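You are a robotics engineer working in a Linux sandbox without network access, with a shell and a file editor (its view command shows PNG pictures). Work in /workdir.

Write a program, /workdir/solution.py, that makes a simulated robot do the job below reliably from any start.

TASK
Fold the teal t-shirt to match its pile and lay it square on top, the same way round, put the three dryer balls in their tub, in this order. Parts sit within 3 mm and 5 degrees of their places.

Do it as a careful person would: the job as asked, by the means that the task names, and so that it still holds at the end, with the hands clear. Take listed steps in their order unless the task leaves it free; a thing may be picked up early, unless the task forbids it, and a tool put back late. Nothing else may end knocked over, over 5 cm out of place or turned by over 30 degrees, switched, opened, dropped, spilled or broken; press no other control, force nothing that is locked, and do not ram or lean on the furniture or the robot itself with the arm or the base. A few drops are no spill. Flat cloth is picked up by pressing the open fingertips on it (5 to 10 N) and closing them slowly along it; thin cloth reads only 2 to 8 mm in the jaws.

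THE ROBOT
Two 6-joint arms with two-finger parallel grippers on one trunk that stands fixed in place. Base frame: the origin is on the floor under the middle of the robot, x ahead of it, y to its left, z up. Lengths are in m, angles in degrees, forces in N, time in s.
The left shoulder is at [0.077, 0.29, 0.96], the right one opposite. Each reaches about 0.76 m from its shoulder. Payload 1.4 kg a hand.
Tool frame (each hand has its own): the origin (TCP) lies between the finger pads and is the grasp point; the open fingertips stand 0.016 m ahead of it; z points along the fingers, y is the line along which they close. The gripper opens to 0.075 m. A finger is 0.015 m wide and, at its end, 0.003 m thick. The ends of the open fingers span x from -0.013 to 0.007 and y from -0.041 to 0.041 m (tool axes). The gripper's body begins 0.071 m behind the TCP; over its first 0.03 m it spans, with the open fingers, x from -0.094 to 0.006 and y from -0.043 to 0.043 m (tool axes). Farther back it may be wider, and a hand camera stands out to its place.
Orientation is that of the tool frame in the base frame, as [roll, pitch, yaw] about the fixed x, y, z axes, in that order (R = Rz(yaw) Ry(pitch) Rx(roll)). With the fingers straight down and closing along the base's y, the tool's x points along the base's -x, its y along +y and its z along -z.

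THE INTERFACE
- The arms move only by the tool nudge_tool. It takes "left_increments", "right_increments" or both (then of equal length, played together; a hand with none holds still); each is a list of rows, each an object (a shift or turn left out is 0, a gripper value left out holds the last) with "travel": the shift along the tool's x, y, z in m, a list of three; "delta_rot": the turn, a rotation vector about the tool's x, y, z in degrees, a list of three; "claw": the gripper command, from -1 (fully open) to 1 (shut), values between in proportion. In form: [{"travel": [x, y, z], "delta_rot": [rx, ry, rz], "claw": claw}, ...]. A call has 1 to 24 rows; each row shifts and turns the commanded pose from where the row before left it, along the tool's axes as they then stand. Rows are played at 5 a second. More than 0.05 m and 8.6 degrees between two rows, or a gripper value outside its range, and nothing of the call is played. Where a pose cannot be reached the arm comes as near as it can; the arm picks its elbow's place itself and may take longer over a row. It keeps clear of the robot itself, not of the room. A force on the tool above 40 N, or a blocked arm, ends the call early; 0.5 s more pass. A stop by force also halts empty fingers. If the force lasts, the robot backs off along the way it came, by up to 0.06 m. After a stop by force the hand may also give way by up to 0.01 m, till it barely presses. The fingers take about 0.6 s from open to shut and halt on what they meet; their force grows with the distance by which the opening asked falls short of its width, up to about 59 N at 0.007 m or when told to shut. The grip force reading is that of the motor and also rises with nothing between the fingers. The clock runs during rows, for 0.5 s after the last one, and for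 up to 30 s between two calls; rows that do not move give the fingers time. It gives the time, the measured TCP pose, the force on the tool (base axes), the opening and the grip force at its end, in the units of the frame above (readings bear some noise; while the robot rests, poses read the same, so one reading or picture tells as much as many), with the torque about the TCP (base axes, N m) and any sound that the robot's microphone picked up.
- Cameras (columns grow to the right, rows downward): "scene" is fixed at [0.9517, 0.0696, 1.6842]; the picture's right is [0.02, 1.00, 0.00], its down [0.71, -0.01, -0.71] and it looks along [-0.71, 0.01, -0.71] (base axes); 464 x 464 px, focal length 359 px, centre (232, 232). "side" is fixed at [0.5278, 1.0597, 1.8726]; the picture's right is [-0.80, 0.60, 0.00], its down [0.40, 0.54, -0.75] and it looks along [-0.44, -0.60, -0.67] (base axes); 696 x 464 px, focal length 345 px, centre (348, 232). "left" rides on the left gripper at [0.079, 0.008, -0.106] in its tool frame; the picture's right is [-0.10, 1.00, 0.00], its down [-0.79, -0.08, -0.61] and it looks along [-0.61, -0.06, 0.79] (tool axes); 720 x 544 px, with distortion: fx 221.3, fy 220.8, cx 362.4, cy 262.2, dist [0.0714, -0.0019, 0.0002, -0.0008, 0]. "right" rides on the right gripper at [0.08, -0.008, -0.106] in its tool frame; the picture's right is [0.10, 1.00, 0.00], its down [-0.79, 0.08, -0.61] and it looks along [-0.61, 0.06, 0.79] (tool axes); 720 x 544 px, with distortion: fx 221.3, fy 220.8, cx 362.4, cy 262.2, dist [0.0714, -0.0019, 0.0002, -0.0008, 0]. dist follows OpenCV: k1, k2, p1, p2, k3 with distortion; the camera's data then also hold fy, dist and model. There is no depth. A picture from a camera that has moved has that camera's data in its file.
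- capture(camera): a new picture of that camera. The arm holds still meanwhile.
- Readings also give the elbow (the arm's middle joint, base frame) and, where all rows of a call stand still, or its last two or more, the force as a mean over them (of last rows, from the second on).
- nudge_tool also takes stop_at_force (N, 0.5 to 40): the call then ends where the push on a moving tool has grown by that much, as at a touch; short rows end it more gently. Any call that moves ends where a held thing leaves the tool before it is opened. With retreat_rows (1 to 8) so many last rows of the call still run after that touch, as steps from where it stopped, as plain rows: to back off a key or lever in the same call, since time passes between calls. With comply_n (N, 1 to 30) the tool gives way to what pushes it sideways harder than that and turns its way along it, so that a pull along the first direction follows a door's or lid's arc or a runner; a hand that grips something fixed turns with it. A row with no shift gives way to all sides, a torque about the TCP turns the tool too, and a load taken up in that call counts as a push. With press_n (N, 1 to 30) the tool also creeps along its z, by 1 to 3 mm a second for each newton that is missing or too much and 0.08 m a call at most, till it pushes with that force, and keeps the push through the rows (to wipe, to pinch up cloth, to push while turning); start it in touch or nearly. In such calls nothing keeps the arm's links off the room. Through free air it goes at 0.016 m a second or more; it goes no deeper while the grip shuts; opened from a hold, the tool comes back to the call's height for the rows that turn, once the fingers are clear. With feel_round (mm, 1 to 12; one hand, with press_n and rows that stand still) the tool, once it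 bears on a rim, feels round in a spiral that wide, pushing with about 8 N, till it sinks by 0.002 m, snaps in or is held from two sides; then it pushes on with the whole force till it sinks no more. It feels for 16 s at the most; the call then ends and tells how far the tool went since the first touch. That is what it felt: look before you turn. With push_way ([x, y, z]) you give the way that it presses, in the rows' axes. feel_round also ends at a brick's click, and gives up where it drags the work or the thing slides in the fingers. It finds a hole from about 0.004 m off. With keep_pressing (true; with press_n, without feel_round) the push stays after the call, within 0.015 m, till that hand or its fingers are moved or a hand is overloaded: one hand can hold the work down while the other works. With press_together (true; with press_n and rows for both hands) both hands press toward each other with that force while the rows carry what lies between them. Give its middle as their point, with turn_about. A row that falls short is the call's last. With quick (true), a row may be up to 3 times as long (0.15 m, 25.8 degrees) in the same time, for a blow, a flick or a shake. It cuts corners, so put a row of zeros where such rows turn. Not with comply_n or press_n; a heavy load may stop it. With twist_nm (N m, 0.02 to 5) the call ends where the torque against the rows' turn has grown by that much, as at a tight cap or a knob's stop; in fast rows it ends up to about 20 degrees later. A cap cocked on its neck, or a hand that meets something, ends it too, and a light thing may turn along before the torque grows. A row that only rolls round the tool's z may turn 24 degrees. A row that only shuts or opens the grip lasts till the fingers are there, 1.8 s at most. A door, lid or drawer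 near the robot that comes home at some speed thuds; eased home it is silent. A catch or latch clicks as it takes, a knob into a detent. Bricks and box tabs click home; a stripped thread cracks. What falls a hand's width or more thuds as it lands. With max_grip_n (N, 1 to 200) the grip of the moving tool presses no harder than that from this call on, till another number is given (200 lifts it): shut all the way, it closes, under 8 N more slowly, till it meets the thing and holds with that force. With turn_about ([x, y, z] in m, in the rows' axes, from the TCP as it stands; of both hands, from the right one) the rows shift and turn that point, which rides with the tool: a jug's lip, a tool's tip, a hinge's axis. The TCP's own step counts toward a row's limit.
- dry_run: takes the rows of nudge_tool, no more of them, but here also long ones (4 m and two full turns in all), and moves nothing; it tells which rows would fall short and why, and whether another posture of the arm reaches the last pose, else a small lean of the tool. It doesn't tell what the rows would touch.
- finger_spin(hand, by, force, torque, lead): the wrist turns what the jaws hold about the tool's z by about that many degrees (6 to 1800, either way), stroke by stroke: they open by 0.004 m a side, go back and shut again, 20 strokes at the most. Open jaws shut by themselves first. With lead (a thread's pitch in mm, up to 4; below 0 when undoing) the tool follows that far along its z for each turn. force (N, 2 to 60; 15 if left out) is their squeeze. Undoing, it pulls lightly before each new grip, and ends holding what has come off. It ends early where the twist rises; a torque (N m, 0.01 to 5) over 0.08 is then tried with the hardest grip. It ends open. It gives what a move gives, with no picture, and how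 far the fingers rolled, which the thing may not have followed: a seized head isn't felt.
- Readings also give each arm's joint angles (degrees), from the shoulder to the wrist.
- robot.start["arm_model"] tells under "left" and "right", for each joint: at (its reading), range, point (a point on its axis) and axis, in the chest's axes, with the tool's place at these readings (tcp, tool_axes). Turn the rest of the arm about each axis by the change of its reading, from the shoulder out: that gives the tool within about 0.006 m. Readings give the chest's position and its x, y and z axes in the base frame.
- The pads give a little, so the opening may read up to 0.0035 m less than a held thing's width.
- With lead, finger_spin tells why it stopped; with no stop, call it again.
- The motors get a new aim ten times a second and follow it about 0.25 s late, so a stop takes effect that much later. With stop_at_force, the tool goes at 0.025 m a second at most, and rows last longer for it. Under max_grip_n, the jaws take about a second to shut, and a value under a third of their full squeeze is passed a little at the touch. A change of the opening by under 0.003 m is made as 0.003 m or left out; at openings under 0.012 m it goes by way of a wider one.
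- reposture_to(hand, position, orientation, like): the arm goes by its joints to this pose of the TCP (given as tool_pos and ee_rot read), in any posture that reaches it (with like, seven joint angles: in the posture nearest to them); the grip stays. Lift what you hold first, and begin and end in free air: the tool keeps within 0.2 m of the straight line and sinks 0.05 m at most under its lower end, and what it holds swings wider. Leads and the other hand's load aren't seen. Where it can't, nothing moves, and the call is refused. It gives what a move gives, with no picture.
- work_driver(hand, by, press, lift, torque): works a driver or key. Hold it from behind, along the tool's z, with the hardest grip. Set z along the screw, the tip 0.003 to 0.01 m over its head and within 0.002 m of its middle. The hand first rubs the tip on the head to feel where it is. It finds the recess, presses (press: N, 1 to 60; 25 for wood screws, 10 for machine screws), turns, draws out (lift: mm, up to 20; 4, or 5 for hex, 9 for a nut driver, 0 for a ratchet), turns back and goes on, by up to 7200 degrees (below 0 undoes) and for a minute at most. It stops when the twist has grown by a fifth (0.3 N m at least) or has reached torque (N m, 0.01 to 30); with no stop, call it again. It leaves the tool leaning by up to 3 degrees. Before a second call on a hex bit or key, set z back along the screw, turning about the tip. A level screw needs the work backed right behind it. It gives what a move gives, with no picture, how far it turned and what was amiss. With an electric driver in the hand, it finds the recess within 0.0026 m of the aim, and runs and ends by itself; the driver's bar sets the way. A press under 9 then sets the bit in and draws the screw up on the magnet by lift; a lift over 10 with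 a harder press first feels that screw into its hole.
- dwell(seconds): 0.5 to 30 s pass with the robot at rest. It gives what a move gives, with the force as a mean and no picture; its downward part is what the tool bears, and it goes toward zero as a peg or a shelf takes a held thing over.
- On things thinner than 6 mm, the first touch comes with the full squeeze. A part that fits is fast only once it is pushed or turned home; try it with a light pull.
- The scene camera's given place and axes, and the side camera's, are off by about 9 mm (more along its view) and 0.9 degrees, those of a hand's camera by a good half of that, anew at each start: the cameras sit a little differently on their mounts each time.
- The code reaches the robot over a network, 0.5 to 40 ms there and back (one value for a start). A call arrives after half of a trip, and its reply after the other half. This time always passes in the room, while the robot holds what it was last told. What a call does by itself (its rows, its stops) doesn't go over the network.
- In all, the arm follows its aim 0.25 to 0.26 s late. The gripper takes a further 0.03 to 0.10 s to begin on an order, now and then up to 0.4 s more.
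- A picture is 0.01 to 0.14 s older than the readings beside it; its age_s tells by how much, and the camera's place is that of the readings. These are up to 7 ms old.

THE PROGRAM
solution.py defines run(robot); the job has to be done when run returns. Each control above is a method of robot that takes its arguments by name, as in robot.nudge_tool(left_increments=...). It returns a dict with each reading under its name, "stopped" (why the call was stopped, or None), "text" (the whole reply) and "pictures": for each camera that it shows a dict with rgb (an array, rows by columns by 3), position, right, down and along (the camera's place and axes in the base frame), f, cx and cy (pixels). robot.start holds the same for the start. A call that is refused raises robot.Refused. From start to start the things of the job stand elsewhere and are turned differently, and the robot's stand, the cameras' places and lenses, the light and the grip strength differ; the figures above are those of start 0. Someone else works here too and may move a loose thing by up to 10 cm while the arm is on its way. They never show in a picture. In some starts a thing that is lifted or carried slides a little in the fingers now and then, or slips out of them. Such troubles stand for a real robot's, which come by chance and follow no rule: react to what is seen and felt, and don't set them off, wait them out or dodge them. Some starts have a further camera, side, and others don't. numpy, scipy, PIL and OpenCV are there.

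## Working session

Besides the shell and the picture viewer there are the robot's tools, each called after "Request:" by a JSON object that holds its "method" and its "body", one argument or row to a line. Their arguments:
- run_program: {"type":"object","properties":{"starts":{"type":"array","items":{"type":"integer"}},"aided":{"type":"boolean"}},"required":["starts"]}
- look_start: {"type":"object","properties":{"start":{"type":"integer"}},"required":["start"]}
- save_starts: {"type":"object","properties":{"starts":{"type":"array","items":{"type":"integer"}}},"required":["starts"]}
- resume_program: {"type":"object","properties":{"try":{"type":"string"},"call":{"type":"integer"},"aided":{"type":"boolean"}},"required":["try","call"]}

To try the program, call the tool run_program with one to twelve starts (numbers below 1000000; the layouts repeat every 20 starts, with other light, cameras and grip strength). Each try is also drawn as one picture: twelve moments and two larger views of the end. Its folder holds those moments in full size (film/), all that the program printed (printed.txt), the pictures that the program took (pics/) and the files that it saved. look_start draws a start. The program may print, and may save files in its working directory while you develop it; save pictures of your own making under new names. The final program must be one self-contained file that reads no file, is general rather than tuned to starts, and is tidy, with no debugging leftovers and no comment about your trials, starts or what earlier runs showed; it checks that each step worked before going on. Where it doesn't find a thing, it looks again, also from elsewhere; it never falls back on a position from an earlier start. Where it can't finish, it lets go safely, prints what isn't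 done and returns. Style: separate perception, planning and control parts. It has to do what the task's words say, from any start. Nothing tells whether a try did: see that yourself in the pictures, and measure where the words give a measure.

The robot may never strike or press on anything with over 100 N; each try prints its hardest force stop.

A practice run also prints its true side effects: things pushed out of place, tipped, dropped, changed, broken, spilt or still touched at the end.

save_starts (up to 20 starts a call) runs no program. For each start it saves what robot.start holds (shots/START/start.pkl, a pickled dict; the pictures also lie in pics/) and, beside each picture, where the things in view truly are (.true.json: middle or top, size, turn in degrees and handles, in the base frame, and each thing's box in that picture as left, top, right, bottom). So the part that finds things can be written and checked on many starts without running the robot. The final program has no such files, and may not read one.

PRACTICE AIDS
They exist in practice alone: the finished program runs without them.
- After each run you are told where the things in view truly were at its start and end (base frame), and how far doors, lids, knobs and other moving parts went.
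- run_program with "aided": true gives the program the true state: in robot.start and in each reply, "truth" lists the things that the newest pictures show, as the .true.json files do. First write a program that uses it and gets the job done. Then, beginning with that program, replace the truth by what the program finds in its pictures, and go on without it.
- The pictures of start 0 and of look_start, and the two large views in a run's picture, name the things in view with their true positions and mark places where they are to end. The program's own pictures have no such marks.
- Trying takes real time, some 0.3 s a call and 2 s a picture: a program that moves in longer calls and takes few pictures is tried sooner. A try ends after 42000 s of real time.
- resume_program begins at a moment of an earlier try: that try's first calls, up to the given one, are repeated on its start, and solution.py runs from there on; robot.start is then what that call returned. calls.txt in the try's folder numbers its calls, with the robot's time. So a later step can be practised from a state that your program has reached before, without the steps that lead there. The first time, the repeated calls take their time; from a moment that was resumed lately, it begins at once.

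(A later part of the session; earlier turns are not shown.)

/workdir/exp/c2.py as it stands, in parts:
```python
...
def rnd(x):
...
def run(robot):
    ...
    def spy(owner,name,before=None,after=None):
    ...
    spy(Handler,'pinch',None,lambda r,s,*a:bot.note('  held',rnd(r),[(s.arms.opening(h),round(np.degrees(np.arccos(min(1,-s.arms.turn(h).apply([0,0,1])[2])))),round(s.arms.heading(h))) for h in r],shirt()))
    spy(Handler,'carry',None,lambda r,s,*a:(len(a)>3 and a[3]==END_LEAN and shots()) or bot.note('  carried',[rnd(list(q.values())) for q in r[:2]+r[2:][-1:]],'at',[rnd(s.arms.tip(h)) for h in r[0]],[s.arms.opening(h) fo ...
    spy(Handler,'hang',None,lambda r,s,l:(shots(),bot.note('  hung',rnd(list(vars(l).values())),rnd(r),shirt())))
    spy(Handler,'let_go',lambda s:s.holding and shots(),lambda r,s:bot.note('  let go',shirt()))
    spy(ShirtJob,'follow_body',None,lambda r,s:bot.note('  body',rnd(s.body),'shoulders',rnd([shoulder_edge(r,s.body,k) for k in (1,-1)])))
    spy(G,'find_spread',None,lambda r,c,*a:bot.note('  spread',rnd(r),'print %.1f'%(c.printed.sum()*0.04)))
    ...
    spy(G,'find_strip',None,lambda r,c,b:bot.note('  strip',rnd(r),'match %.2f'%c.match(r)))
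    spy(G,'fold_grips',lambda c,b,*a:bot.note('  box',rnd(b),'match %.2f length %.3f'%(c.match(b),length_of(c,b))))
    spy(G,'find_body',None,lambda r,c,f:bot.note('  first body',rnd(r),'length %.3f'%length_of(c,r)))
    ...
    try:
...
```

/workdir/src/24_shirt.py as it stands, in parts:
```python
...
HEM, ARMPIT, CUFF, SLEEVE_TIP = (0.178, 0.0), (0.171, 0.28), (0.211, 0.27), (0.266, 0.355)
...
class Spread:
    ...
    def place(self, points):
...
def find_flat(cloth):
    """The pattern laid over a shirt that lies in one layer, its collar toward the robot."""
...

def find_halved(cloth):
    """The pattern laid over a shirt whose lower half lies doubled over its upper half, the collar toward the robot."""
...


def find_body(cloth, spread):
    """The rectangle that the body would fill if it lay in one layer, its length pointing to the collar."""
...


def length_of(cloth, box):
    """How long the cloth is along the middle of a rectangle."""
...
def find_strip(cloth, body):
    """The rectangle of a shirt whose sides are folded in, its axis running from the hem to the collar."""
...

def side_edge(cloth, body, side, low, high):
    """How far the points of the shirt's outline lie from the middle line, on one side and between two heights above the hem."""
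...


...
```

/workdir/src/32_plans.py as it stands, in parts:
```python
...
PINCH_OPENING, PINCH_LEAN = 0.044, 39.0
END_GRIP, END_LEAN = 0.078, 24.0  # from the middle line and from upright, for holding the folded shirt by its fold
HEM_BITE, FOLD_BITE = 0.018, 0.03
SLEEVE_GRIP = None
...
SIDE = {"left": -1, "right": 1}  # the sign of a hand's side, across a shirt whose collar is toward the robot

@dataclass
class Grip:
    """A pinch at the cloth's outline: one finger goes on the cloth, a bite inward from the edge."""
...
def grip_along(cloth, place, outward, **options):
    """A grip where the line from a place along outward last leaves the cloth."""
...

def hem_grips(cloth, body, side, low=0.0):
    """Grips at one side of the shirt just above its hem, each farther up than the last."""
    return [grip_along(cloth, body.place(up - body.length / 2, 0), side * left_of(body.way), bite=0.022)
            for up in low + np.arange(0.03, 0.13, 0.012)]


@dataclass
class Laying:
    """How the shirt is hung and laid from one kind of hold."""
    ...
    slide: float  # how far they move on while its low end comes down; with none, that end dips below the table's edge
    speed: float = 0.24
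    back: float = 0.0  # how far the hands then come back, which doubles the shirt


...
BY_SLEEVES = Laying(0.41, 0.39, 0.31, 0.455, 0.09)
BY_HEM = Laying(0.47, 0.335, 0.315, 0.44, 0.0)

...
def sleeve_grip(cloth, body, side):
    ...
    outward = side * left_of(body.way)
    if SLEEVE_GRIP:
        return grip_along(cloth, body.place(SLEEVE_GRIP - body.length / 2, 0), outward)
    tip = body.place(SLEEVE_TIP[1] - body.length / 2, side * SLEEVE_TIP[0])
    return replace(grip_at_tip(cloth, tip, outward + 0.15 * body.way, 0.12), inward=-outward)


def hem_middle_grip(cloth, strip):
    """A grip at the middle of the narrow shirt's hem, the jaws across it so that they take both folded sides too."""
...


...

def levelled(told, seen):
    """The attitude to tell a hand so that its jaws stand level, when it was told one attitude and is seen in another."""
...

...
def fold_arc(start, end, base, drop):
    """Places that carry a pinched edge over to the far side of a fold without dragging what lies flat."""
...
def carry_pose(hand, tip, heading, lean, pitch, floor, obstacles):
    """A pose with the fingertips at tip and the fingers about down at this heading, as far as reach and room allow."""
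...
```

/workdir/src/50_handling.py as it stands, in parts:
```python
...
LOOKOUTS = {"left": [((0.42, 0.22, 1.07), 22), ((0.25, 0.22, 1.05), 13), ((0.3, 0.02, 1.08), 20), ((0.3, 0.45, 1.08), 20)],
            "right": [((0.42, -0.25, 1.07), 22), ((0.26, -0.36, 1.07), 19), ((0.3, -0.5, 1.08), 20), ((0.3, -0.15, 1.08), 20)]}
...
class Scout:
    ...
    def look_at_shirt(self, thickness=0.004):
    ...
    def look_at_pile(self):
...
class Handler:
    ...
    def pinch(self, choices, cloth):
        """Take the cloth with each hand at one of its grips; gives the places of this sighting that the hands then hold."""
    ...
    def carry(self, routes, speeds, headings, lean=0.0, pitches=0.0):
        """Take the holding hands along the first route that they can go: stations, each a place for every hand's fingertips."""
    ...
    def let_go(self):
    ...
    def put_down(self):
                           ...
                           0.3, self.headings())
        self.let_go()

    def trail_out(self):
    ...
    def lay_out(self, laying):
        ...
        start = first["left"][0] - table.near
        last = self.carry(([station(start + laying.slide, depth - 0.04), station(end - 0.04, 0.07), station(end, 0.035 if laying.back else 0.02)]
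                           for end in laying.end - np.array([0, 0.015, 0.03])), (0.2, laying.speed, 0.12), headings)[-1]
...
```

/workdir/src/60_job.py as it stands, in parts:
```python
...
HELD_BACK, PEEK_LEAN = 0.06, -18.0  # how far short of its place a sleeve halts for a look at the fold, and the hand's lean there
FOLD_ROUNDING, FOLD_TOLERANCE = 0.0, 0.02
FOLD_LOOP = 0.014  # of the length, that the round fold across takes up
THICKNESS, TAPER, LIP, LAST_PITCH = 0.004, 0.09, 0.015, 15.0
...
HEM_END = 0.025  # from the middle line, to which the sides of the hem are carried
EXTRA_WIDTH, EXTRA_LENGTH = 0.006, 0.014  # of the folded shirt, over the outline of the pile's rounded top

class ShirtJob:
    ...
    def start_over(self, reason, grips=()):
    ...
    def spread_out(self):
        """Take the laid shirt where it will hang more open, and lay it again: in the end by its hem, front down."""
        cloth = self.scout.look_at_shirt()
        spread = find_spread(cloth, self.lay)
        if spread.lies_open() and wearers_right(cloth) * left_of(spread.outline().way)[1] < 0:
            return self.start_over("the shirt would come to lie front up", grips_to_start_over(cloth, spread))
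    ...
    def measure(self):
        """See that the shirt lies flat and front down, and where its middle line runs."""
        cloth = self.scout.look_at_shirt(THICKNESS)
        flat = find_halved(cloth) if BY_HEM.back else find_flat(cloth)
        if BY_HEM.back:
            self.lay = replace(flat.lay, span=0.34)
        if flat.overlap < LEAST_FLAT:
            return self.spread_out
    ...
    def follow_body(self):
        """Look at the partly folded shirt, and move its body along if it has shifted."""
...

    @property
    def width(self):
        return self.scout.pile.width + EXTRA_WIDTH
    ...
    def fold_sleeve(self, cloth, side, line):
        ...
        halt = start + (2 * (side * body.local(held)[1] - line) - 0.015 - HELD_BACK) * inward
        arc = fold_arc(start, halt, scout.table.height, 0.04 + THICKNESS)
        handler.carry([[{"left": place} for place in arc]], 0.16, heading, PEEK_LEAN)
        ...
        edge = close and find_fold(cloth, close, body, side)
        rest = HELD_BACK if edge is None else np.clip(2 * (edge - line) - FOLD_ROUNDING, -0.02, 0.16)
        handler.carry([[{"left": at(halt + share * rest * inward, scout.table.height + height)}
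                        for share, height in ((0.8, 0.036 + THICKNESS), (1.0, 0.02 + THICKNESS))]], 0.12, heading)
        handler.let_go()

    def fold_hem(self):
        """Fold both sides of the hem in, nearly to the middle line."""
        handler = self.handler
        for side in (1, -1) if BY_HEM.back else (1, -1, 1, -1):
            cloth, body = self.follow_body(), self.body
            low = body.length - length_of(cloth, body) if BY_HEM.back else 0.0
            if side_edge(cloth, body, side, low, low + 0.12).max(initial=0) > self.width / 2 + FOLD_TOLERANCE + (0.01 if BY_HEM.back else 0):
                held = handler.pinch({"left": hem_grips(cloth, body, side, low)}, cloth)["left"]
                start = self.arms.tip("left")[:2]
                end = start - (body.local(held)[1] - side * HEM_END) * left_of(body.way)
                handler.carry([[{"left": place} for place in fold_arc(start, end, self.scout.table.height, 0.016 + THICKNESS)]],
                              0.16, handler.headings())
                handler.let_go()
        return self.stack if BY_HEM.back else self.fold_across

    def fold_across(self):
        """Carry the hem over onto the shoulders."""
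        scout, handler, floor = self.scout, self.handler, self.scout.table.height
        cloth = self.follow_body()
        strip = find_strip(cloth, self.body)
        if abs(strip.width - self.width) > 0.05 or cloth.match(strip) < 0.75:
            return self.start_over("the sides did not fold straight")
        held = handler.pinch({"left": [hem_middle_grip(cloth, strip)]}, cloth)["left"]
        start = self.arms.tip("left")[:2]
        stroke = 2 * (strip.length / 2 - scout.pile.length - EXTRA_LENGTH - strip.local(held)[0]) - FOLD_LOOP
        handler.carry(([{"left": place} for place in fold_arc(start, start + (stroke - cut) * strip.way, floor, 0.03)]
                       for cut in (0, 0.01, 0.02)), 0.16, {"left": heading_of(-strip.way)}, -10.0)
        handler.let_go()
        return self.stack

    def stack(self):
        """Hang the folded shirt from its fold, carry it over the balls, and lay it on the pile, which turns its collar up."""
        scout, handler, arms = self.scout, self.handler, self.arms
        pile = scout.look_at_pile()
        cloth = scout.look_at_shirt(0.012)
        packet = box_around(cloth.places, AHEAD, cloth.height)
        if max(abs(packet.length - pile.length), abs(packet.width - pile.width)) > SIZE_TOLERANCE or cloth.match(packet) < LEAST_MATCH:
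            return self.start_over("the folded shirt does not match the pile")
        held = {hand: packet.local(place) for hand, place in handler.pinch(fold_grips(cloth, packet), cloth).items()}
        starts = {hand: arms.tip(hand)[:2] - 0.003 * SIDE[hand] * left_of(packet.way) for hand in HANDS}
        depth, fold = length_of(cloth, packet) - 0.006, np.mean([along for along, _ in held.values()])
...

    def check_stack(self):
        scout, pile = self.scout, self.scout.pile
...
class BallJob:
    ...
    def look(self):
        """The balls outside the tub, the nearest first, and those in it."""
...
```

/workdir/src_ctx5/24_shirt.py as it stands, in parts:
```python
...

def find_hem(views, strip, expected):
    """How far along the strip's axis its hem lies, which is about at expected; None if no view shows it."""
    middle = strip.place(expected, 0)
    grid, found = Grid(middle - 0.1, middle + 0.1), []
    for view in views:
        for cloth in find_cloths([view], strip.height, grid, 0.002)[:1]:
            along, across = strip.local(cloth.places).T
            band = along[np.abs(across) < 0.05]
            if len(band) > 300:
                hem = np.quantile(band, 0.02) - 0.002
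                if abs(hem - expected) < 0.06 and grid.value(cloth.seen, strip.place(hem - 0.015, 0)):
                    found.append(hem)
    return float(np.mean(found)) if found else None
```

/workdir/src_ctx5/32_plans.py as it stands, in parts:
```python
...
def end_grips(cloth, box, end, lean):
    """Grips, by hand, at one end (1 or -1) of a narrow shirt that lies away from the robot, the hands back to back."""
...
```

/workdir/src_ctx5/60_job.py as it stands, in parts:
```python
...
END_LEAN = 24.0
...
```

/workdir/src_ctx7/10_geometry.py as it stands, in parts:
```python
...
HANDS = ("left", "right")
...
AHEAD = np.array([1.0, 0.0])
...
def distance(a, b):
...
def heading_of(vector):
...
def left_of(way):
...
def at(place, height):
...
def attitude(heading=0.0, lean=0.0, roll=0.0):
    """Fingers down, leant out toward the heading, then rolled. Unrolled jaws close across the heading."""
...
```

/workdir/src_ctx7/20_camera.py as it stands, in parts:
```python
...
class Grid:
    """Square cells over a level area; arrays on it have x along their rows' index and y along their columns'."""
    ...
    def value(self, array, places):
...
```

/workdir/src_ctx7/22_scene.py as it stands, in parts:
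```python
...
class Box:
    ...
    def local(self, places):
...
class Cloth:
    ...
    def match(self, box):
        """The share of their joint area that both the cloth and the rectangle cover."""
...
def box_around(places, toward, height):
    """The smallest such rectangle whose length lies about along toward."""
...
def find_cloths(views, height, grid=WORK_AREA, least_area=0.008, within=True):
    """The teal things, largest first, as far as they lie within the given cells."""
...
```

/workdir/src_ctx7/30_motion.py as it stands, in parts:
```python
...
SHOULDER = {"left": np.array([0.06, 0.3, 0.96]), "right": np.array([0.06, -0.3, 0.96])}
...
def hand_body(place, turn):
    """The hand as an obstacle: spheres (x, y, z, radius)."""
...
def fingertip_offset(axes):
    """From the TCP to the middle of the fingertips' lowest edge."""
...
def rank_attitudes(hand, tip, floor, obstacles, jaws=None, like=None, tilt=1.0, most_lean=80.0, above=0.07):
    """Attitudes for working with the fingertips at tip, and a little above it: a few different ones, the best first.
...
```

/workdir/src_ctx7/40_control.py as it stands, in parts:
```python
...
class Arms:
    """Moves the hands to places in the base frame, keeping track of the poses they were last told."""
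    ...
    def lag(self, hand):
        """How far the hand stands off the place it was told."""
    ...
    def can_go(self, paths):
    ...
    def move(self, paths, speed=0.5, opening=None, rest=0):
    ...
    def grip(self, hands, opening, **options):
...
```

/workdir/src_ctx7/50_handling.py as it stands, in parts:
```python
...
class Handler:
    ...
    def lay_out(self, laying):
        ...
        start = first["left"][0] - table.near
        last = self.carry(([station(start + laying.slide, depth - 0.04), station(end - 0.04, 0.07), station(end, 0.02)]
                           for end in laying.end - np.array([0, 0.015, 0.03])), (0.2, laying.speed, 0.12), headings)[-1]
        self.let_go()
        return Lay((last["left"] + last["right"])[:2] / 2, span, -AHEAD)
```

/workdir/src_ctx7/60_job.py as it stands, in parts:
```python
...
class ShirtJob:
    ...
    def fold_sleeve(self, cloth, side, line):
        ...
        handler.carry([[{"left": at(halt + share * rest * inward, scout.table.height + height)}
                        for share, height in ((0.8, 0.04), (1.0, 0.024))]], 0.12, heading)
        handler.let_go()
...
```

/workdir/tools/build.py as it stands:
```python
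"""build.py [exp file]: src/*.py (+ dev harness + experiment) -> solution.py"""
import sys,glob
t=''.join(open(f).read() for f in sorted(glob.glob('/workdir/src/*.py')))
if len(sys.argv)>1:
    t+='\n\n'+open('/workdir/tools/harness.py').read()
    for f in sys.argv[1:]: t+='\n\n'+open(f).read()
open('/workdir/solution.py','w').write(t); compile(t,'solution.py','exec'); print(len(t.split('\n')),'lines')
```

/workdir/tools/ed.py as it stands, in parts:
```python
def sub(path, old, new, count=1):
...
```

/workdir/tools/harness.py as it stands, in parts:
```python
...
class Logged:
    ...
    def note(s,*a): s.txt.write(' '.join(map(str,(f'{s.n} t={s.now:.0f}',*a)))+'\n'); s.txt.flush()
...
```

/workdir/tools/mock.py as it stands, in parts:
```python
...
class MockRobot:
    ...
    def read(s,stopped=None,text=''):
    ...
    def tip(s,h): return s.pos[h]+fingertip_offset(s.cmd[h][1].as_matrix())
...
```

```bash
cd /workdir; cp -r src src_ctx9
cat > /tmp/e1.py <<'E'
exec(open('/workdir/tools/ed.py').read())
cut(T,'def find_halved(cloth):','def find_body(','')
sub(T,'def side_edge(cloth','''def find_hem(views, strip, expected):
    """How far along a strip's axis its hem lies, which is about at expected; None if no view shows it."""
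    middle = strip.place(expected, 0)
    grid, found = Grid(middle - 0.1, middle + 0.1), []
    for view in views:
        for cloth in find_cloths([view], strip.height, grid, 0.002)[:1]:
            along, across = strip.local(cloth.places).T
            band = along[np.abs(across) < 0.05]
            if len(band) > 300:
                hem = np.quantile(band, 0.02) - 0.002
                if abs(hem - expected) < 0.06 and grid.value(cloth.seen, strip.place(hem - 0.015, 0)):
                    found.append(hem)
    return float(np.mean(found)) if found else None


def side_edge(cloth''')
cut(P,'END_GRIP, END_LEAN =','ARC = (','''END_GRIP, END_LEAN = 0.078, 24.0  # from the middle line and from upright, for holding the narrow shirt by an end
SHOULDER_BITE, FOLD_BITE = 0.036, 0.03
EASY_REACH = 0.6  # from a shoulder, within which the fingers stand steep enough to pinch well
''')
cut(P,'def hem_grips(','@dataclass\nclass Laying','''def hem_grips(cloth, body, side, low=0.0):
    """Grips at one side of the shirt, above a hem that is this far up the body; the lowest in easy reach first."""
    grips = [grip_along(cloth, body.place(up - body.length / 2, 0), side * left_of(body.way), bite=0.022)
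             for up in low + np.arange(0.026, 0.085, 0.008)]
    return sorted(grips, key=lambda grip: max(distance(grip.edge, SHOULDER["left"][:2]), EASY_REACH))


''')
cut(P,'    speed: float = 0.24','\n\nBY_TIPS','')
sub(P,'BY_HEM = Laying(0.47, 0.335, 0.315, 0.44, 0.0)','BY_HEM = Laying(0.47, 0.335, 0.335, 0.415, 0.0)')
cut(P,'    if SLEEVE_GRIP:','    tip = body.place(SLEEVE_TIP','')
cut(P,'def hem_middle_grip(','def levelled(','''def end_grips(cloth, box, bite):
    """Grips, by hand, at the near end of a narrow shirt, the hands back to back."""
    way = box.way * np.sign(box.way[0])
    return {hand: [grip_along(cloth, box.middle - SIDE[hand] * END_GRIP * left_of(way), -way, bite=bite, straight=True,
                              opening=bite + 0.016, like=attitude(heading_of(way) + 85 * SIDE[hand], END_LEAN))]
            for hand in HANDS}


''')
cut(H,'        last = self.carry(([station(start + laying.slide','        self.let_go()\n        return Lay','''        last = self.carry(([station(start + laying.slide, depth - 0.04), station(end - 0.04, 0.07), station(end, 0.02)]
                           for end in laying.end - np.array([0, 0.015, 0.03])), (0.2, 0.24, 0.12), headings)[-1]
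''')
cut(J,'FOLD_ROUNDING, FOLD_TOLERANCE','EXTRA_WIDTH, EXTRA','''FOLD_TOLERANCE = 0.02
TAPER = 0.09  # by which a sleeve is carried toward the hem, so that its fold runs inward
HEM_INSET, HEM_GATHER = 0.02, 0.028  # the folded hem's width under the pile's, and what a pinch and its fold take up
FOLD_PLACE = 0.07  # from the table's near edge, where the fold across is to lie
HANGING_SLACK, FOLD_LOOP = 0.085, 0.034  # of the length, that is taken up by hanging in a curve and by the fold across
OVER = ((0.0, 0.88), (0.6, 0.42))
LAST_PITCH, LAST_HEIGHT = 0.0, 0.022
LEAST_FLAT, LEAST_MATCH, SIZE_TOLERANCE = 0.82, 0.78, 0.06
''')
cut(J,'        cloth = self.scout.look_at_shirt(THICKNESS)\n        flat =','        if flat.overlap <','''        cloth = self.scout.look_at_shirt()
        flat = find_flat(cloth)
''')
sub(J,'look_at_shirt(THICKNESS)','look_at_shirt()')
sub(J,'0.04 + THICKNESS','0.044'); sub(J,'((0.8, 0.036 + THICKNESS), (1.0, 0.02 + THICKNESS))','((0.8, 0.04), (1.0, 0.024))')
sub(J,'2 * (edge - line) - FOLD_ROUNDING','2 * (edge - line)')
cut(J,'    def fold_hem(self):','    def check_stack(self):','''    def fold_hem(self):
        """Fold both sides of the hem in. A pinch drags the hem aside, so each fold goes by the width that is left."""
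        handler, width = self.handler, self.width - HEM_INSET
        for _ in range(3):
            cloth, body = self.follow_body(), self.body
            low = body.length - length_of(cloth, body)
            edges = {side: np.quantile(np.r_[side_edge(cloth, body, side, low + 0.015, low + 0.08), 0.05], 0.7) for side in (1, -1)}
            excess, side = sum(edges.values()) - width, 1 if edges[1] > edges[-1] - 0.04 else -1
            if excess < 2 * FOLD_TOLERANCE:
                break
            take = excess / 2 if excess > 0.125 else excess
            handler.pinch({"left": hem_grips(cloth, body, side, low)}, cloth)
            start = self.arms.tip("left")[:2]
            end = start - side * 2 * max(take - HEM_GATHER, 0.02) * left_of(body.way)
            handler.carry([[{"left": place} for place in fold_arc(start, end, self.scout.table.height, 0.02)]], 0.16, handler.headings())
            handler.let_go()
        return self.fold_across

    def fold_across(self):
        """Lift the shoulders, which draws the hem into reach, and lay them over onto the hem."""
        scout, handler, arms, table = self.scout, self.handler, self.arms, self.scout.table
        cloth = self.follow_body()
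        strip = find_strip(cloth, self.body)
        if abs(strip.width - self.width) > 0.05 or cloth.match(strip) < 0.75:
            return self.start_over("the sides did not fold straight")
        held = handler.pinch(end_grips(cloth, strip, SHOULDER_BITE), cloth)
        beyond = strip.length / 2 - strip.local((held["left"] + held["right"]) / 2)[0]
        starts = {hand: arms.tip(hand)[:2] + 0.002 * SIDE[hand] * left_of(strip.way) for hand in HANDS}
        middle, headings = (starts["left"] + starts["right"]) / 2, handler.headings()

        def station(ahead, height):
            return {hand: at(starts[hand] - ahead * strip.way, table.height + height) for hand in HANDS}

        top = scout.pile.length + EXTRA_LENGTH
        hem = table.near + FOLD_PLACE + strip.length - top - middle[0] - 0.01
        handler.carry([[station(0, strip.length - beyond - hem + HANGING_SLACK)]], 0.2, headings, END_LEAN)
        seen = find_hem([scout.eyes.look(hand) for hand in HANDS], replace(strip, middle=middle), -hem)
        end, radius = (hem if seen is None else -seen) - strip.length + 2 * top + FOLD_LOOP - beyond, top - beyond
        handler.carry(([station(end - cut - (1 - ahead) * radius, height * radius) for ahead, height in OVER] + [station(end - cut, 0.03)]
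                       for cut in (0, 0.01, 0.02, 0.03)), 0.16, headings, END_LEAN)
        handler.let_go()
        return self.stack

    def stack(self):
        """Hang the folded shirt from its fold, carry it over the balls, and lay it on the pile from the collar end on."""
        scout, handler, arms = self.scout, self.handler, self.arms
        pile = scout.look_at_pile()
        cloth = scout.look_at_shirt(0.012)
        packet = box_around(cloth.places, AHEAD, cloth.height)
        if max(abs(packet.length - pile.length), abs(packet.width - pile.width)) > SIZE_TOLERANCE or cloth.match(packet) < LEAST_MATCH:
            return self.start_over("the folded shirt does not match the pile")
        held = {hand: packet.local(place) for hand, place in handler.pinch(end_grips(cloth, packet, FOLD_BITE), cloth).items()}
        starts = {hand: arms.tip(hand)[:2] - 0.002 * SIDE[hand] * left_of(packet.way) for hand in HANDS}
        depth, fold = length_of(cloth, packet) - 0.01, np.mean([along for along, _ in held.values()])
        ends = {hand: pile.place(along - fold - depth / 2, across - 0.002 * SIDE[hand]) for hand, (along, across) in held.items()}
        handler.carry([[{hand: at(starts[hand] + ahead * depth * packet.way, height) for hand in HANDS} for ahead, height in
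                        ((0.5, scout.table.height + 0.8 * depth), (0.3, pile.height + depth + 0.07))]],
                      0.2, handler.headings(), END_LEAN)
        headings = {hand: heading + heading_of(pile.way) - heading_of(packet.way) for hand, heading in handler.headings().items()}

        def station(ahead, height):
            return {hand: at(ends[hand] + ahead * pile.way, pile.height + height) for hand in HANDS}

        handler.carry(([station(0.04, depth + 0.08), station(far, depth + 0.03), station(far, depth - 0.02),
                        station(0.35 * far, 0.5 * depth), station(0.02, 0.05)]
                       for far in np.arange(depth + 0.02, depth - 0.08, -0.01)), (0.24, 0.15, 0.12, 0.12, 0.12), headings, END_LEAN)
        lags = {hand: arms.lag(hand) for hand in HANDS}
        handler.carry(([{hand: place - share * lags[hand] for hand, place in station(0, LAST_HEIGHT).items()}] for share in (1, 0)),
                      0.1, headings, END_LEAN, LAST_PITCH)
        handler.let_go()
        return self.check_stack

''')
sub(J,'''    @property
    def width(self):''','''    @property
    def width(self):''')
E
python /tmp/e1.py; sed -i 's/^EXTRA_WIDTH, EXTRA_LENGTH = 0.006, 0.014/EXTRA_WIDTH, EXTRA_LENGTH = 0.006, 0.008/' src/60_job.py; cat tools/ed.py; sed -n 1,200p tools/harness.py; sed -n 1,60p tools/mockrun.py
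```

```text
def sub(path, old, new, count=1):
    path='/workdir/'+path; t=open(path).read(); assert old in t, (path, old[:60]); open(path,'w').write(t.replace(old,new,count))
def cut(path, start, end, new):
    path='/workdir/'+path; t=open(path).read(); i=t.index(start); j=t.index(end,i) if end else len(t); open(path,'w').write(t[:i]+new+t[j:])
G,K,S,T,M,P,C,H,J=['src/'+n+'.py' for n in '10_geometry 20_camera 22_scene 24_shirt 30_motion 32_plans 40_control 50_handling 60_job'.split()]
import os, sys, time, pickle, traceback
class Late(BaseException): pass
class Logged:
    "records every call in log.pkl"
    def __init__(s,robot,minutes=None):
        s.robot=robot; s.start=robot.start; s.Refused=robot.Refused; s.n=0; s.t0=time.time(); s.minutes=minutes
        s.truth=robot.start.get('truth'); s.now=robot.start.get('t',0); s.f=open('log.pkl','wb'); s.txt=open('notes.txt','w')
        tag=os.path.basename(os.getcwd()); s.number=int(tag.split('start')[1].split('_')[0]) if 'start' in tag else 0
        s.dump({'name':'start',**{a:b for a,b in robot.start.items() if a!='pictures'}})
    def dump(s,e): pickle.dump(e,s.f); s.f.flush()
    def note(s,*a): s.txt.write(' '.join(map(str,(f'{s.n} t={s.now:.0f}',*a)))+'\n'); s.txt.flush()
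    def thing(s,name): return [t for t in s.truth if t['name']==name]
    def __getattr__(s,name):
        def call(**k):
            if s.minutes and time.time()-s.t0>60*s.minutes: s.minutes=None; raise Late()
            t=time.time(); r=getattr(s.robot,name)(**k); s.n+=1
            e={a:b for a,b in r.items() if a!='pictures'}; f=sys._getframe(1); st=[]
            while f and len(st)<8: st.append(f.f_code.co_name); f=f.f_back
            e.update(name=name,args=k,real=time.time()-t,n=s.n,stack=st[::-1])
            if name=='capture': e['cam']={a:b for a,b in r['pictures'][k['camera']].items() if a!='rgb'}
            if r.get('truth'): s.truth=r['truth']
            s.now=r.get('t',s.now); s.dump(e); return r
        return call
"mockrun.py exp|final N [N..]: run on the mock, film in view/m<N>.png"
import sys,os
exec(open('/workdir/tools/offline.py').read()); exec(open('/workdir/tools/mock.py').read()); exec(open('/workdir/tools/harness.py').read())
find_tilt=lambda v,g,d:Rotation.identity()
for _f in sys.argv[1].split(','):
    if _f!='final': exec(compile(open(f'/workdir/exp/{_f}.py').read(),_f,'exec'))
if os.environ.get('STATE','heap')!='heap':
    _ou=ShirtJob.open_up; ShirtJob.open_up=lambda s:s.measure if s.starts==1 else None
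if os.environ.get('STATE')=='packet': ShirtJob.open_up=lambda s:s.stack if s.starts==1 else None; BallJob.run=lambda s:0
if os.environ.get('STATE')=='hem':
    def open_up(s):
        s.lay=Lay(np.array([0.66,0.245]),0.39,-AHEAD); return s.spread_out if s.starts==1 else None
    ShirtJob.open_up=open_up
for n in map(int,sys.argv[2:]):
    d=f'/tmp/mock/m_start{n}'; os.makedirs(d,exist_ok=True); os.chdir(d); t=time.time()
    r=MockRobot(n,os.environ.get('STATE','heap'),[float(x) for x in os.environ.get('SLIPS','').split()])
    moves=[]; _m=Arms.move
    def rec(s,paths,*a,**k): moves.append(({h:[(np.array(q[0]).tolist(),q[1].as_quat().tolist()) if isinstance(q,tuple) else q.tolist() for q in p] for h,p in paths.items()},a,k,sys._getframe(2).f_code.co_name)); return _m(s,paths,*a,**k)
    Arms.move=rec; run(r); Arms.move=_m; r.snap('end'); pickle.dump(moves,open('moves.pkl','wb'))
    print(n,'real %.0f sim %.0f awake %.0f'%(time.time()-t,r.t,r.awake),r.warn)
    if os.path.exists('notes.txt'): os.system("grep -A14 -E 'Traceback' notes.txt; grep PRINT notes.txt")
    mont([f for f,_ in r.film],6,f'/workdir/view/m{n}.png',0.45,[l for _,l in r.film])
```

```bash
cd /workdir; cat > /tmp/e2.py <<'E'
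exec(open('/workdir/tools/ed.py').read())
sub(J,'0.006, 0.008  #','0.006, 0.014  #')
sub(J,'FOLD_PLACE = 0.07','FOLD_PLACE = 0.08')
sub(J,'strip.length - top - middle[0] - 0.01','strip.length - top - FOLD_LOOP - middle[0]')
sub('exp/c2.py',"""    spy(G,'fold_grips',lambda c,b,*a:""","""    spy(G,'find_hem',None,lambda r,*a:bot.note('  hem',rnd(r),'expected',rnd(a[2])))
    spy(G,'hem_grips',None,lambda r,c,b,side,low=0:bot.note('  hem grip',side,rnd(r[0].edge),'up %.3f'%(b.local(r[0].edge)[0]+b.length/2-low),'edges',[rnd(np.quantile(np.r_[side_edge(c,b,k,low+.015,low+.08),.05],.7)) for k in (1,-1)]))
    spy(G,'end_grips',lambda c,b,*a:""")
E
python /tmp/e2.py; ls -t exp | head; cat exp/$(ls -t exp | grep -v -E 'c2|v[0-9]' | head -1) | head -50; cat > exp/v4.py <<'E'
MINUTES=125
E
STATE=hem OMP_NUM_THREADS=1 python tools/mockrun.py v4,c2 0; cut -c1-200 /tmp/mock/m_start0/notes.txt | grep -vE 'closer|pressed|let go' | sed -E 's/\(\[\[.*//'
```

```text
c2.py
v3.py
v2.py
v1.py
c1.py
b2.py
p1.py
_run=run
VARIANTS=globals().get('VARIANTS',lambda n:{})
def rnd(x):
    if isinstance(x,dict): return {k:rnd(v) for k,v in x.items()}
    if isinstance(x,Box): return 'Box(%s hd %.1f L %.3f W %.3f)'%(rnd(x.middle),heading_of(x.way),x.length,x.width)
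    if isinstance(x,Spread): return 'Spread(ov %.3f dbl %d o %s hd %.0f shr %.2f)'%(x.overlap,x.doubled,rnd(x.origin),x.heading,x.shrink)
    if isinstance(x,(list,tuple)): return [rnd(v) for v in x]
    if isinstance(x,(np.ndarray,float,np.floating)): return np.round(np.asarray(x,float),3).tolist()
    return x
def run(robot):
    global print; import builtins; print=builtins.print
    bot=Logged(robot,globals().get('MINUTES',100)); G=globals(); saved=[]; say=print
    def patch(owner,name,new):
        d=owner if isinstance(owner,dict) else None; old=d[name] if d is not None else getattr(owner,name); saved.append((owner,name,old))
        d.__setitem__(name,new) if d is not None else setattr(owner,name,new); return old
    def shirt():
        t=bot.thing('teal t-shirt') if bot.truth else None
        return t and ((np.array(t[0]['own_corners']+[t[0]['neck']])*1000).round().astype(int).tolist(),t[0].get('top_z'))
    def spy(owner,name,before=None,after=None):
        def new(*a,**k):
            if before: before(*a)
            r=old(*a,**k)
            if after: after(r,*a)
            return r
        new.__name__=name; old=patch(owner,name,new)
    def shots(*a):
        for c in ('scene','side'):
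            if c in bot.start['pictures']: bot.capture(camera=c)
    V=VARIANTS(bot.number); bot.note('variant',V)
    for k,v in V.items(): patch(G,k,v)
    print=lambda *a:bot.note('PRINT',*a); jobs=[]
    for n in ('open_up','fetch','lay_flat','draw_up','measure','fold_sides','fold_across','stack','check_stack'):
        spy(ShirtJob,n,lambda s,n=n:(jobs.append(s),bot.note('==',n,'min %.0f'%((time.time()-bot.t0)/60),shirt())))
    spy(Scout,'survey',None,lambda r,s:bot.note(rnd(list(vars(s.table).values())),rnd(s.pile),s.pile.height,rnd(s.tub),bot.truth and bot.thing('folded teal t-shirt')[-1:]))
    spy(Scout,'look_closer',None,lambda r,s,h,p,c:bot.note('  closer',h,rnd(p),(r*1000).round().tolist()))
    spy(Handler,'pinch',None,lambda r,s,*a:bot.note('  held',rnd(r),[(s.arms.opening(h),round(np.degrees(np.arccos(-s.arms.turn(h).apply([0,0,1])[2]))),round(s.arms.heading(h))) for h in r],shirt()))
    spy(Handler,'carry',None,lambda r,s,*a:len(r)>1 and bot.note('  carried',rnd(r[0]),rnd(r[-1]),[s.arms.opening(h) for h in r[0]]))
    spy(Handler,'hang',None,lambda r,s,*a:(shots(),bot.note('  hung',rnd(r),shirt())))
    spy(Handler,'let_go',None,lambda r,s:bot.note('  let go',shirt()))
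    spy(ShirtJob,'follow_body',None,lambda r,s:bot.note('  body',rnd(s.body),r and rnd(box_along(r.places,s.body.way,0))))
    spy(G,'find_spread',None,lambda r,c,*a:bot.note('  spread',rnd(r),'print %.1f'%(c.printed.sum()*0.04)))
    spy(G,'find_hem',None,lambda r,v,s,e:(shots(),bot.note('  hem',rnd(r),r and rnd(s.place(r,0)),shirt())))
    spy(G,'end_grips',lambda c,b,*a:bot.note('  box',rnd(b),'match %.2f'%c.match(b)))
    spy(Scout,'look_at_pile',None,lambda r,s:(shots(),bot.note('  pile',rnd(r))))
    spy(BallJob,'run',lambda s:(shots(),bot.note('== balls',bot.truth and bot.thing('teal t-shirt'))),lambda r,s:bot.note('missing',r))
    spy(BallJob,'look',None,lambda r,s:bot.note('  balls',rnd(r),rnd(s.scout.tub),bot.truth and [t['centre'] for t in bot.thing('dryer ball')]))
    try:
        try: _run(bot)
        except Late:
            bot.note('LATE'); say('late'); j=jobs[-1]; j.arms.reading=bot.dwell(seconds=0.5); j.arms.aim_where_they_are(HANDS); j.handler.put_down(); BallJob(j.arms,j.scout).run()
255 t=201 PRINT Done: the shirt lies on its pile and the balls are in their tub.
min 0
0 real 24 sim 201 awake 57 []
0 t=0 variant {}
15 t=10 [0.741, 0.222, 0.596, -0.07, [0.61, -0.149]] Box([0.406, -0.381] hd -5.0 L 0.229 W 0.204) 0.7813 Box([0.669, -0.154] hd 0.0 L 0.124 W 0.124) [{'name': 'folded teal t-shirt', 'centre': [np.floa
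15 t=10 == open_up min 0 
15 t=10 == spread_out min 0 
22 t=13   spread Spread(ov 0.970 dbl 0 o [0.006, 0.392] hd -183 shr 0.99) print 57.6
32 t=23   held {'left': [0.281, 0.413], 'right': [0.266, 0.095]} [(0.004, 0, 45), (0.004, 0, -225)] 
34 t=24   carried [[[0.281, 0.413, 0.831], [0.268, 0.093, 0.831]]] at [[0.281, 0.413, 0.831], [0.268, 0.093, 0.831]] [0.004, 0.004] 
36 t=26   carried [[[0.362, 0.425, 1.271], [0.362, 0.105, 1.271]]] at [[0.362, 0.425, 1.271], [0.362, 0.105, 1.271]] [0.004, 0.004] 
38 t=26   carried [[[0.362, 0.435, 1.271], [0.362, 0.095, 1.271]]] at [[0.362, 0.425, 1.272], [0.362, 0.105, 1.271]] [0.004, 0.004] 
38 t=26   hung [0.47, 0.335, 0.335, 0.415, 0.0] [0.32, {'left': 47.459, 'right': -222.541}] 
40 t=28   carried [[[0.187, 0.425, 1.251], [0.187, 0.105, 1.251]]] at [[0.187, 0.425, 1.251], [0.187, 0.105, 1.251]] [0.004, 0.004] 
42 t=32   carried [[[0.187, 0.425, 1.171], [0.187, 0.105, 1.171]], [[0.597, 0.425, 0.811], [0.597, 0.105, 0.811]], [[0.637, 0.425, 0.761], [0.637, 0.105, 0.761]]] at [[0.637, 0.425, 0.761], [0.637, 0.
45 t=36 == measure min 0 
52 t=40   spread Spread(ov 0.846 dbl 0 o [0.008, 0.478] hd 180 shr 0.94) print 0.0
52 t=40   first body Box([0.467, 0.264] hd 180.0 L 0.475 W 0.356) length 0.414
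52 t=40 == fold_sleeves min 0 
58 t=43   body Box([0.467, 0.264] hd 180.0 L 0.475 W 0.356) shoulders [0.19, 0.158]
65 t=50   held {'left': [0.268, 0.054]} [(0.004, 0, 0)] 
67 t=52   carried [[[0.268, 0.079, 0.785]], [[0.272, 0.119, 0.798]], [[0.278, 0.186, 0.785]]] at [[0.278, 0.186, 0.785]] [0.004] 
69 t=53   fold edge 0.12
71 t=54   carried [[[0.28, 0.209, 0.781]], [[0.281, 0.215, 0.765]]] at [[0.281, 0.215, 0.765]] [0.004] 
79 t=59   body Box([0.467, 0.264] hd 180.0 L 0.475 W 0.356) shoulders [0.124, 0.158]
86 t=66   held {'left': [0.332, 0.428]} [(0.004, 0, 0)] 
88 t=68   carried [[[0.331, 0.414, 0.785]], [[0.334, 0.39, 0.785]], [[0.337, 0.349, 0.785]]] at [[0.337, 0.349, 0.785]] [0.004] 
90 t=68   fold edge 0.116
92 t=70   carried [[[0.341, 0.303, 0.781]], [[0.343, 0.291, 0.765]]] at [[0.342, 0.291, 0.765]] [0.004] 
94 t=72 == fold_hem min 0 
100 t=75   body Box([0.467, 0.264] hd 180.0 L 0.475 W 0.356) shoulders [0.124, 0.096]
100 t=75   hem grip 1 [0.614, 0.088] up 0.026 edges [0.174, 0.12]
106 t=81   held {'left': [0.611, 0.088]} [(0.004, 30, -7)] 
108 t=83   carried [[[0.611, 0.117, 0.777]], [[0.611, 0.163, 0.806]], [[0.611, 0.239, 0.761]]] at [[0.611, 0.239, 0.761]] [0.004] 
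116 t=89   body Box([0.467, 0.264] hd 180.0 L 0.475 W 0.356) shoulders [0.112, 0.096]
116 t=89 == fold_across min 0 
122 t=91   body Box([0.467, 0.264] hd 180.0 L 0.475 W 0.356) shoulders [0.112, 0.096]
122 t=91   strip Box([0.443, 0.264] hd -176.2 L 0.418 W 0.219) match 0.91
122 t=91   box Box([0.443, 0.264] hd -176.2 L 0.418 W 0.219) match 0.91 length 0.413
132 t=101   held {'left': [0.265, 0.323], 'right': [0.263, 0.18]} [(0.004, 15, -83), (0.004, 24, -270)] 
134 t=103   carried [[[0.265, 0.325, 1.037], [0.265, 0.178, 1.037]]] at [[0.265, 0.323, 1.037], [0.265, 0.18, 1.037]] [0.004, 0.004] 
137 t=103   hem -0.209 expected -0.178
139 t=107   carried [[[0.333, 0.33, 0.93], [0.333, 0.183, 0.93]], [[0.461, 0.338, 0.831], [0.462, 0.191, 0.831]], [[0.547, 0.344, 0.771], [0.547, 0.197, 0.771]]] at [[0.547, 0.342, 0.771], [0.547, 0.1
142 t=110 == stack min 0 
150 t=116   pile Box([0.406, -0.381] hd -5.0 L 0.229 W 0.204)
156 t=119   box Box([0.435, 0.252] hd 8.0 L 0.263 W 0.237) match 0.84 length 0.266
166 t=128   held {'left': [0.308, 0.303], 'right': [0.316, 0.16]} [(0.004, 15, -75), (0.004, 24, -262)] 
168 t=131   carried [[[0.437, 0.323, 0.946], [0.448, 0.177, 0.946]], [[0.387, 0.316, 1.107], [0.398, 0.17, 1.107]]] at [[0.387, 0.314, 1.107], [0.397, 0.172, 1.107]] [0.004, 0.004] 
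171 t=139   carried [[[0.33, -0.304, 1.117], [0.306, -0.449, 1.117]], [[0.496, -0.318, 1.067], [0.472, -0.463, 1.067]], [[0.31, -0.302, 0.831], [0.286, -0.447, 0.831]]] at [[0.31, -0.304, 0.831], [0.2
173 t=140   carried [[[0.291, -0.298, 0.803], [0.266, -0.447, 0.803]]] at [[0.29, -0.302, 0.803], [0.267, -0.443, 0.803]] [0.004, 0.004] 
176 t=143 == check_stack min 0 
183 t=148 == balls [{'name': 'teal t-shirt', 'own_corners': [[0.368, -0.293, 0.783], [0.347, -0.418, 0.783], [0.442, -0.461, 0.783], [0.406, -0.29, 0.783]], 'neck': [0.501, -0.396, 0.783], 'centre': [
192 t=152   balls [[[0.47, -0.131, 0.774], [0.535, -0.19, 0.774], [0.55, -0.111, 0.774]], []] Box([0.669, -0.152] hd 0.0 L 0.124 W 0.124) [[0.55, -0.11, 0.773], [0.535, -0.19, 0.773], [0.47, -0.13, 0.
213 t=168   balls [[[0.535, -0.19, 0.774], [0.55, -0.111, 0.774]], [[0.649, -0.176, 0.774]]] Box([0.669, -0.152] hd 0.0 L 0.124 W 0.124) [[0.55, -0.11, 0.773], [0.535, -0.19, 0.773], [0.64613711340206
234 t=185   balls [[[0.55, -0.111, 0.774]], [[0.698, -0.128, 0.774], [0.649, -0.176, 0.774]]] Box([0.67, -0.151] hd 0.0 L 0.126 W 0.126) [[0.55, -0.11, 0.773], [0.692859793814433, -0.12868865979381466
255 t=201   balls [[], [[0.649, -0.174, 0.774], [0.648, -0.127, 0.774], [0.696, -0.128, 0.774]]] Box([0.67, -0.151] hd 0.0 L 0.126 W 0.126) [[0.6460752577319584, -0.1266268041237116, 0.776], [0.692859
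255 t=201 missing 0
255 t=201 PRINT Done: the shirt lies on its pile and the balls are in their tub.
```

```bash
cd /workdir; cat > exp/p2.py <<'E'
def run(robot):
    arms=Arms(robot); out=[]
    arms.move({h:[(LOOKOUTS[h][1][0],attitude(0,LOOKOUTS[h][1][1]))] for h in HANDS},0.7)
    arms.move({'left':[((0.3,0.42,1.0),attitude(0,10))],'right':[((0.3,0.1,1.0),attitude(40,15))]},0.7)
    for x in (0.24,0.26,0.29):
        for y in (0.22,0.265,0.31):
            try:
                P={}; bodies=[]; L=[]
                for h in HANDS:
                    tip=np.array([x,y-SIDE[h]*0.076,0.74])
                    t=rank_attitudes(h,tip,0.74,bodies,0.0,attitude(85*SIDE[h],24),most_lean=39)[0]
                    p=tip-fingertip_offset(t.as_matrix()); bodies=hand_body(p,t); hd=heading_of(t.apply([0,1,0]))-90
                    P[h]=[(p+(0,0,0.15),t),(p-(0,0,0.02),t)]+[carry_pose(h,tip+(a,0,z),hd,24,0,0.74,[]) for a,z in ((0,0.32),(0.02,0.18),(0.15,0.09),(0.26,0.03))]
                    L.append(round(np.degrees(np.arccos(-t.apply([0,0,1])[2]))))
                out.append((x,y,L,[int(arms.can_go({h:P[h][:k] for h in HANDS})) for k in (2,3,6)]))
            except Exception as e: out.append((x,y,str(e)))
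    for y in (0.265,0.28):
        for e in (0.635,0.65):
            try: out.append((y,e,arms.can_go({h:[carry_pose(h,np.array([a,y-SIDE[h]*0.165,z]),-45*SIDE[h],0,0,0.74,[]) for a,z in ((0.36,1.27),(0.187,1.25),(0.187,1.17),(e-0.04,0.81),(e,0.76))] for h in HANDS})))
            except Exception as ex: out.append((y,e,str(ex)))
    print(out)
E
python tools/build.py exp/p2.py
```

```text
1909 lines
```

Request:
{"method": "run_program", "body": {
  "starts": [0],
  "aided": true
}}

```text
start 0: the program ran to its end; ended at 5 s after 33 calls; force stops 0; side effects: none; picture: runs/014_start0/film.png
truly, at the start (base frame, m): teal t-shirt middle [0.421, 0.2, 0.775], its own corners (two of the hem, then the upper outer ends) [[0.502, 0.195, 0.742], [0.426, 0.177, 0.741], [0.404, 0.298, 0.741], [0.482, 0.127, 0.743]], the middle of its top edge [0.33, 0.253, 0.741], 17% lying open; dryer ball middle [0.55, -0.11, 0.773], turned -90.0 degrees; dryer ball middle [0.535, -0.19, 0.773], turned -50.0 degrees; dryer ball middle [0.47, -0.13, 0.773], turned -10.0 degrees; folded teal t-shirt middle [0.414, -0.381, 0.771], turned -84.0 degrees; folded teal t-shirt middle [0.428, -0.383, 0.75], turned -86.0 degrees
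truly, at the end (base frame, m): teal t-shirt middle [0.421, 0.2, 0.775], its own corners (two of the hem, then the upper outer ends) [[0.502, 0.195, 0.742], [0.426, 0.177, 0.741], [0.404, 0.298, 0.741], [0.482, 0.127, 0.743]], the middle of its top edge [0.33, 0.253, 0.741], 17% lying open; dryer ball middle [0.55, -0.11, 0.773], turned -90.0 degrees; dryer ball middle [0.535, -0.19, 0.773], turned -50.0 degrees; dryer ball middle [0.47, -0.13, 0.773], turned -10.0 degrees; dryer ball board middle [0.59, -0.15, 0.744], turned -90.0 degrees
[(0.24, 0.22, [15, 24], [1, 1, 1]), (0.24, 0.265, [15, 24], [1, 1, 1]), (0.24, 0.31, [12, 27], [1, 1, 1]), (0.26, 0.22, [15, 24], [1, 1, 1]), (0.26, 0.265, [15, 24], [1, 1, 1]), (0.26, 0.31, [12, 27], [1, 1, 1]), (0.29, 0.22, [15, 24], [1, 1, 1]), (0.29, 0.265, [15, 24], [1, 1, 1]), (0.29, 0.31, [12, 30], [1, 1, 1]), (0.265, 0.635, True), (0.265, 0.65, True), (0.28, 0.635, True), (0.28, 0.65, True)]
```

```bash
cd /workdir; cat > exp/v4.py <<'E'
MINUTES=128
def VARIANTS(n):
    order=[40,44,46,47,48,49,51,66,67,12,14,15]; k=order.index(n) if n in order else n%12
    a,b,c=k%2,k//2%2,k//4%2
    return dict(LEAST_MATCH=0.68,SIZE_TOLERANCE=0.09,OVER=(OVER,((0.05,1.0),(0.5,0.8),(0.85,0.42)))[a],
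                BY_HEM=replace(BY_HEM,end=(0.415,0.43)[b]),LAST_PITCH=(0.0,15.0)[a^c],SHOULDER_BITE=(0.036,0.028)[b^c])
E
STATE=hem OMP_NUM_THREADS=1 python tools/mockrun.py v4,c2 47 && python tools/build.py exp/v4.py exp/c2.py
```

```text
255 t=202 PRINT Done: the shirt lies on its pile and the balls are in their tub.
min 0
47 real 23 sim 201 awake 58 []
1956 lines
```

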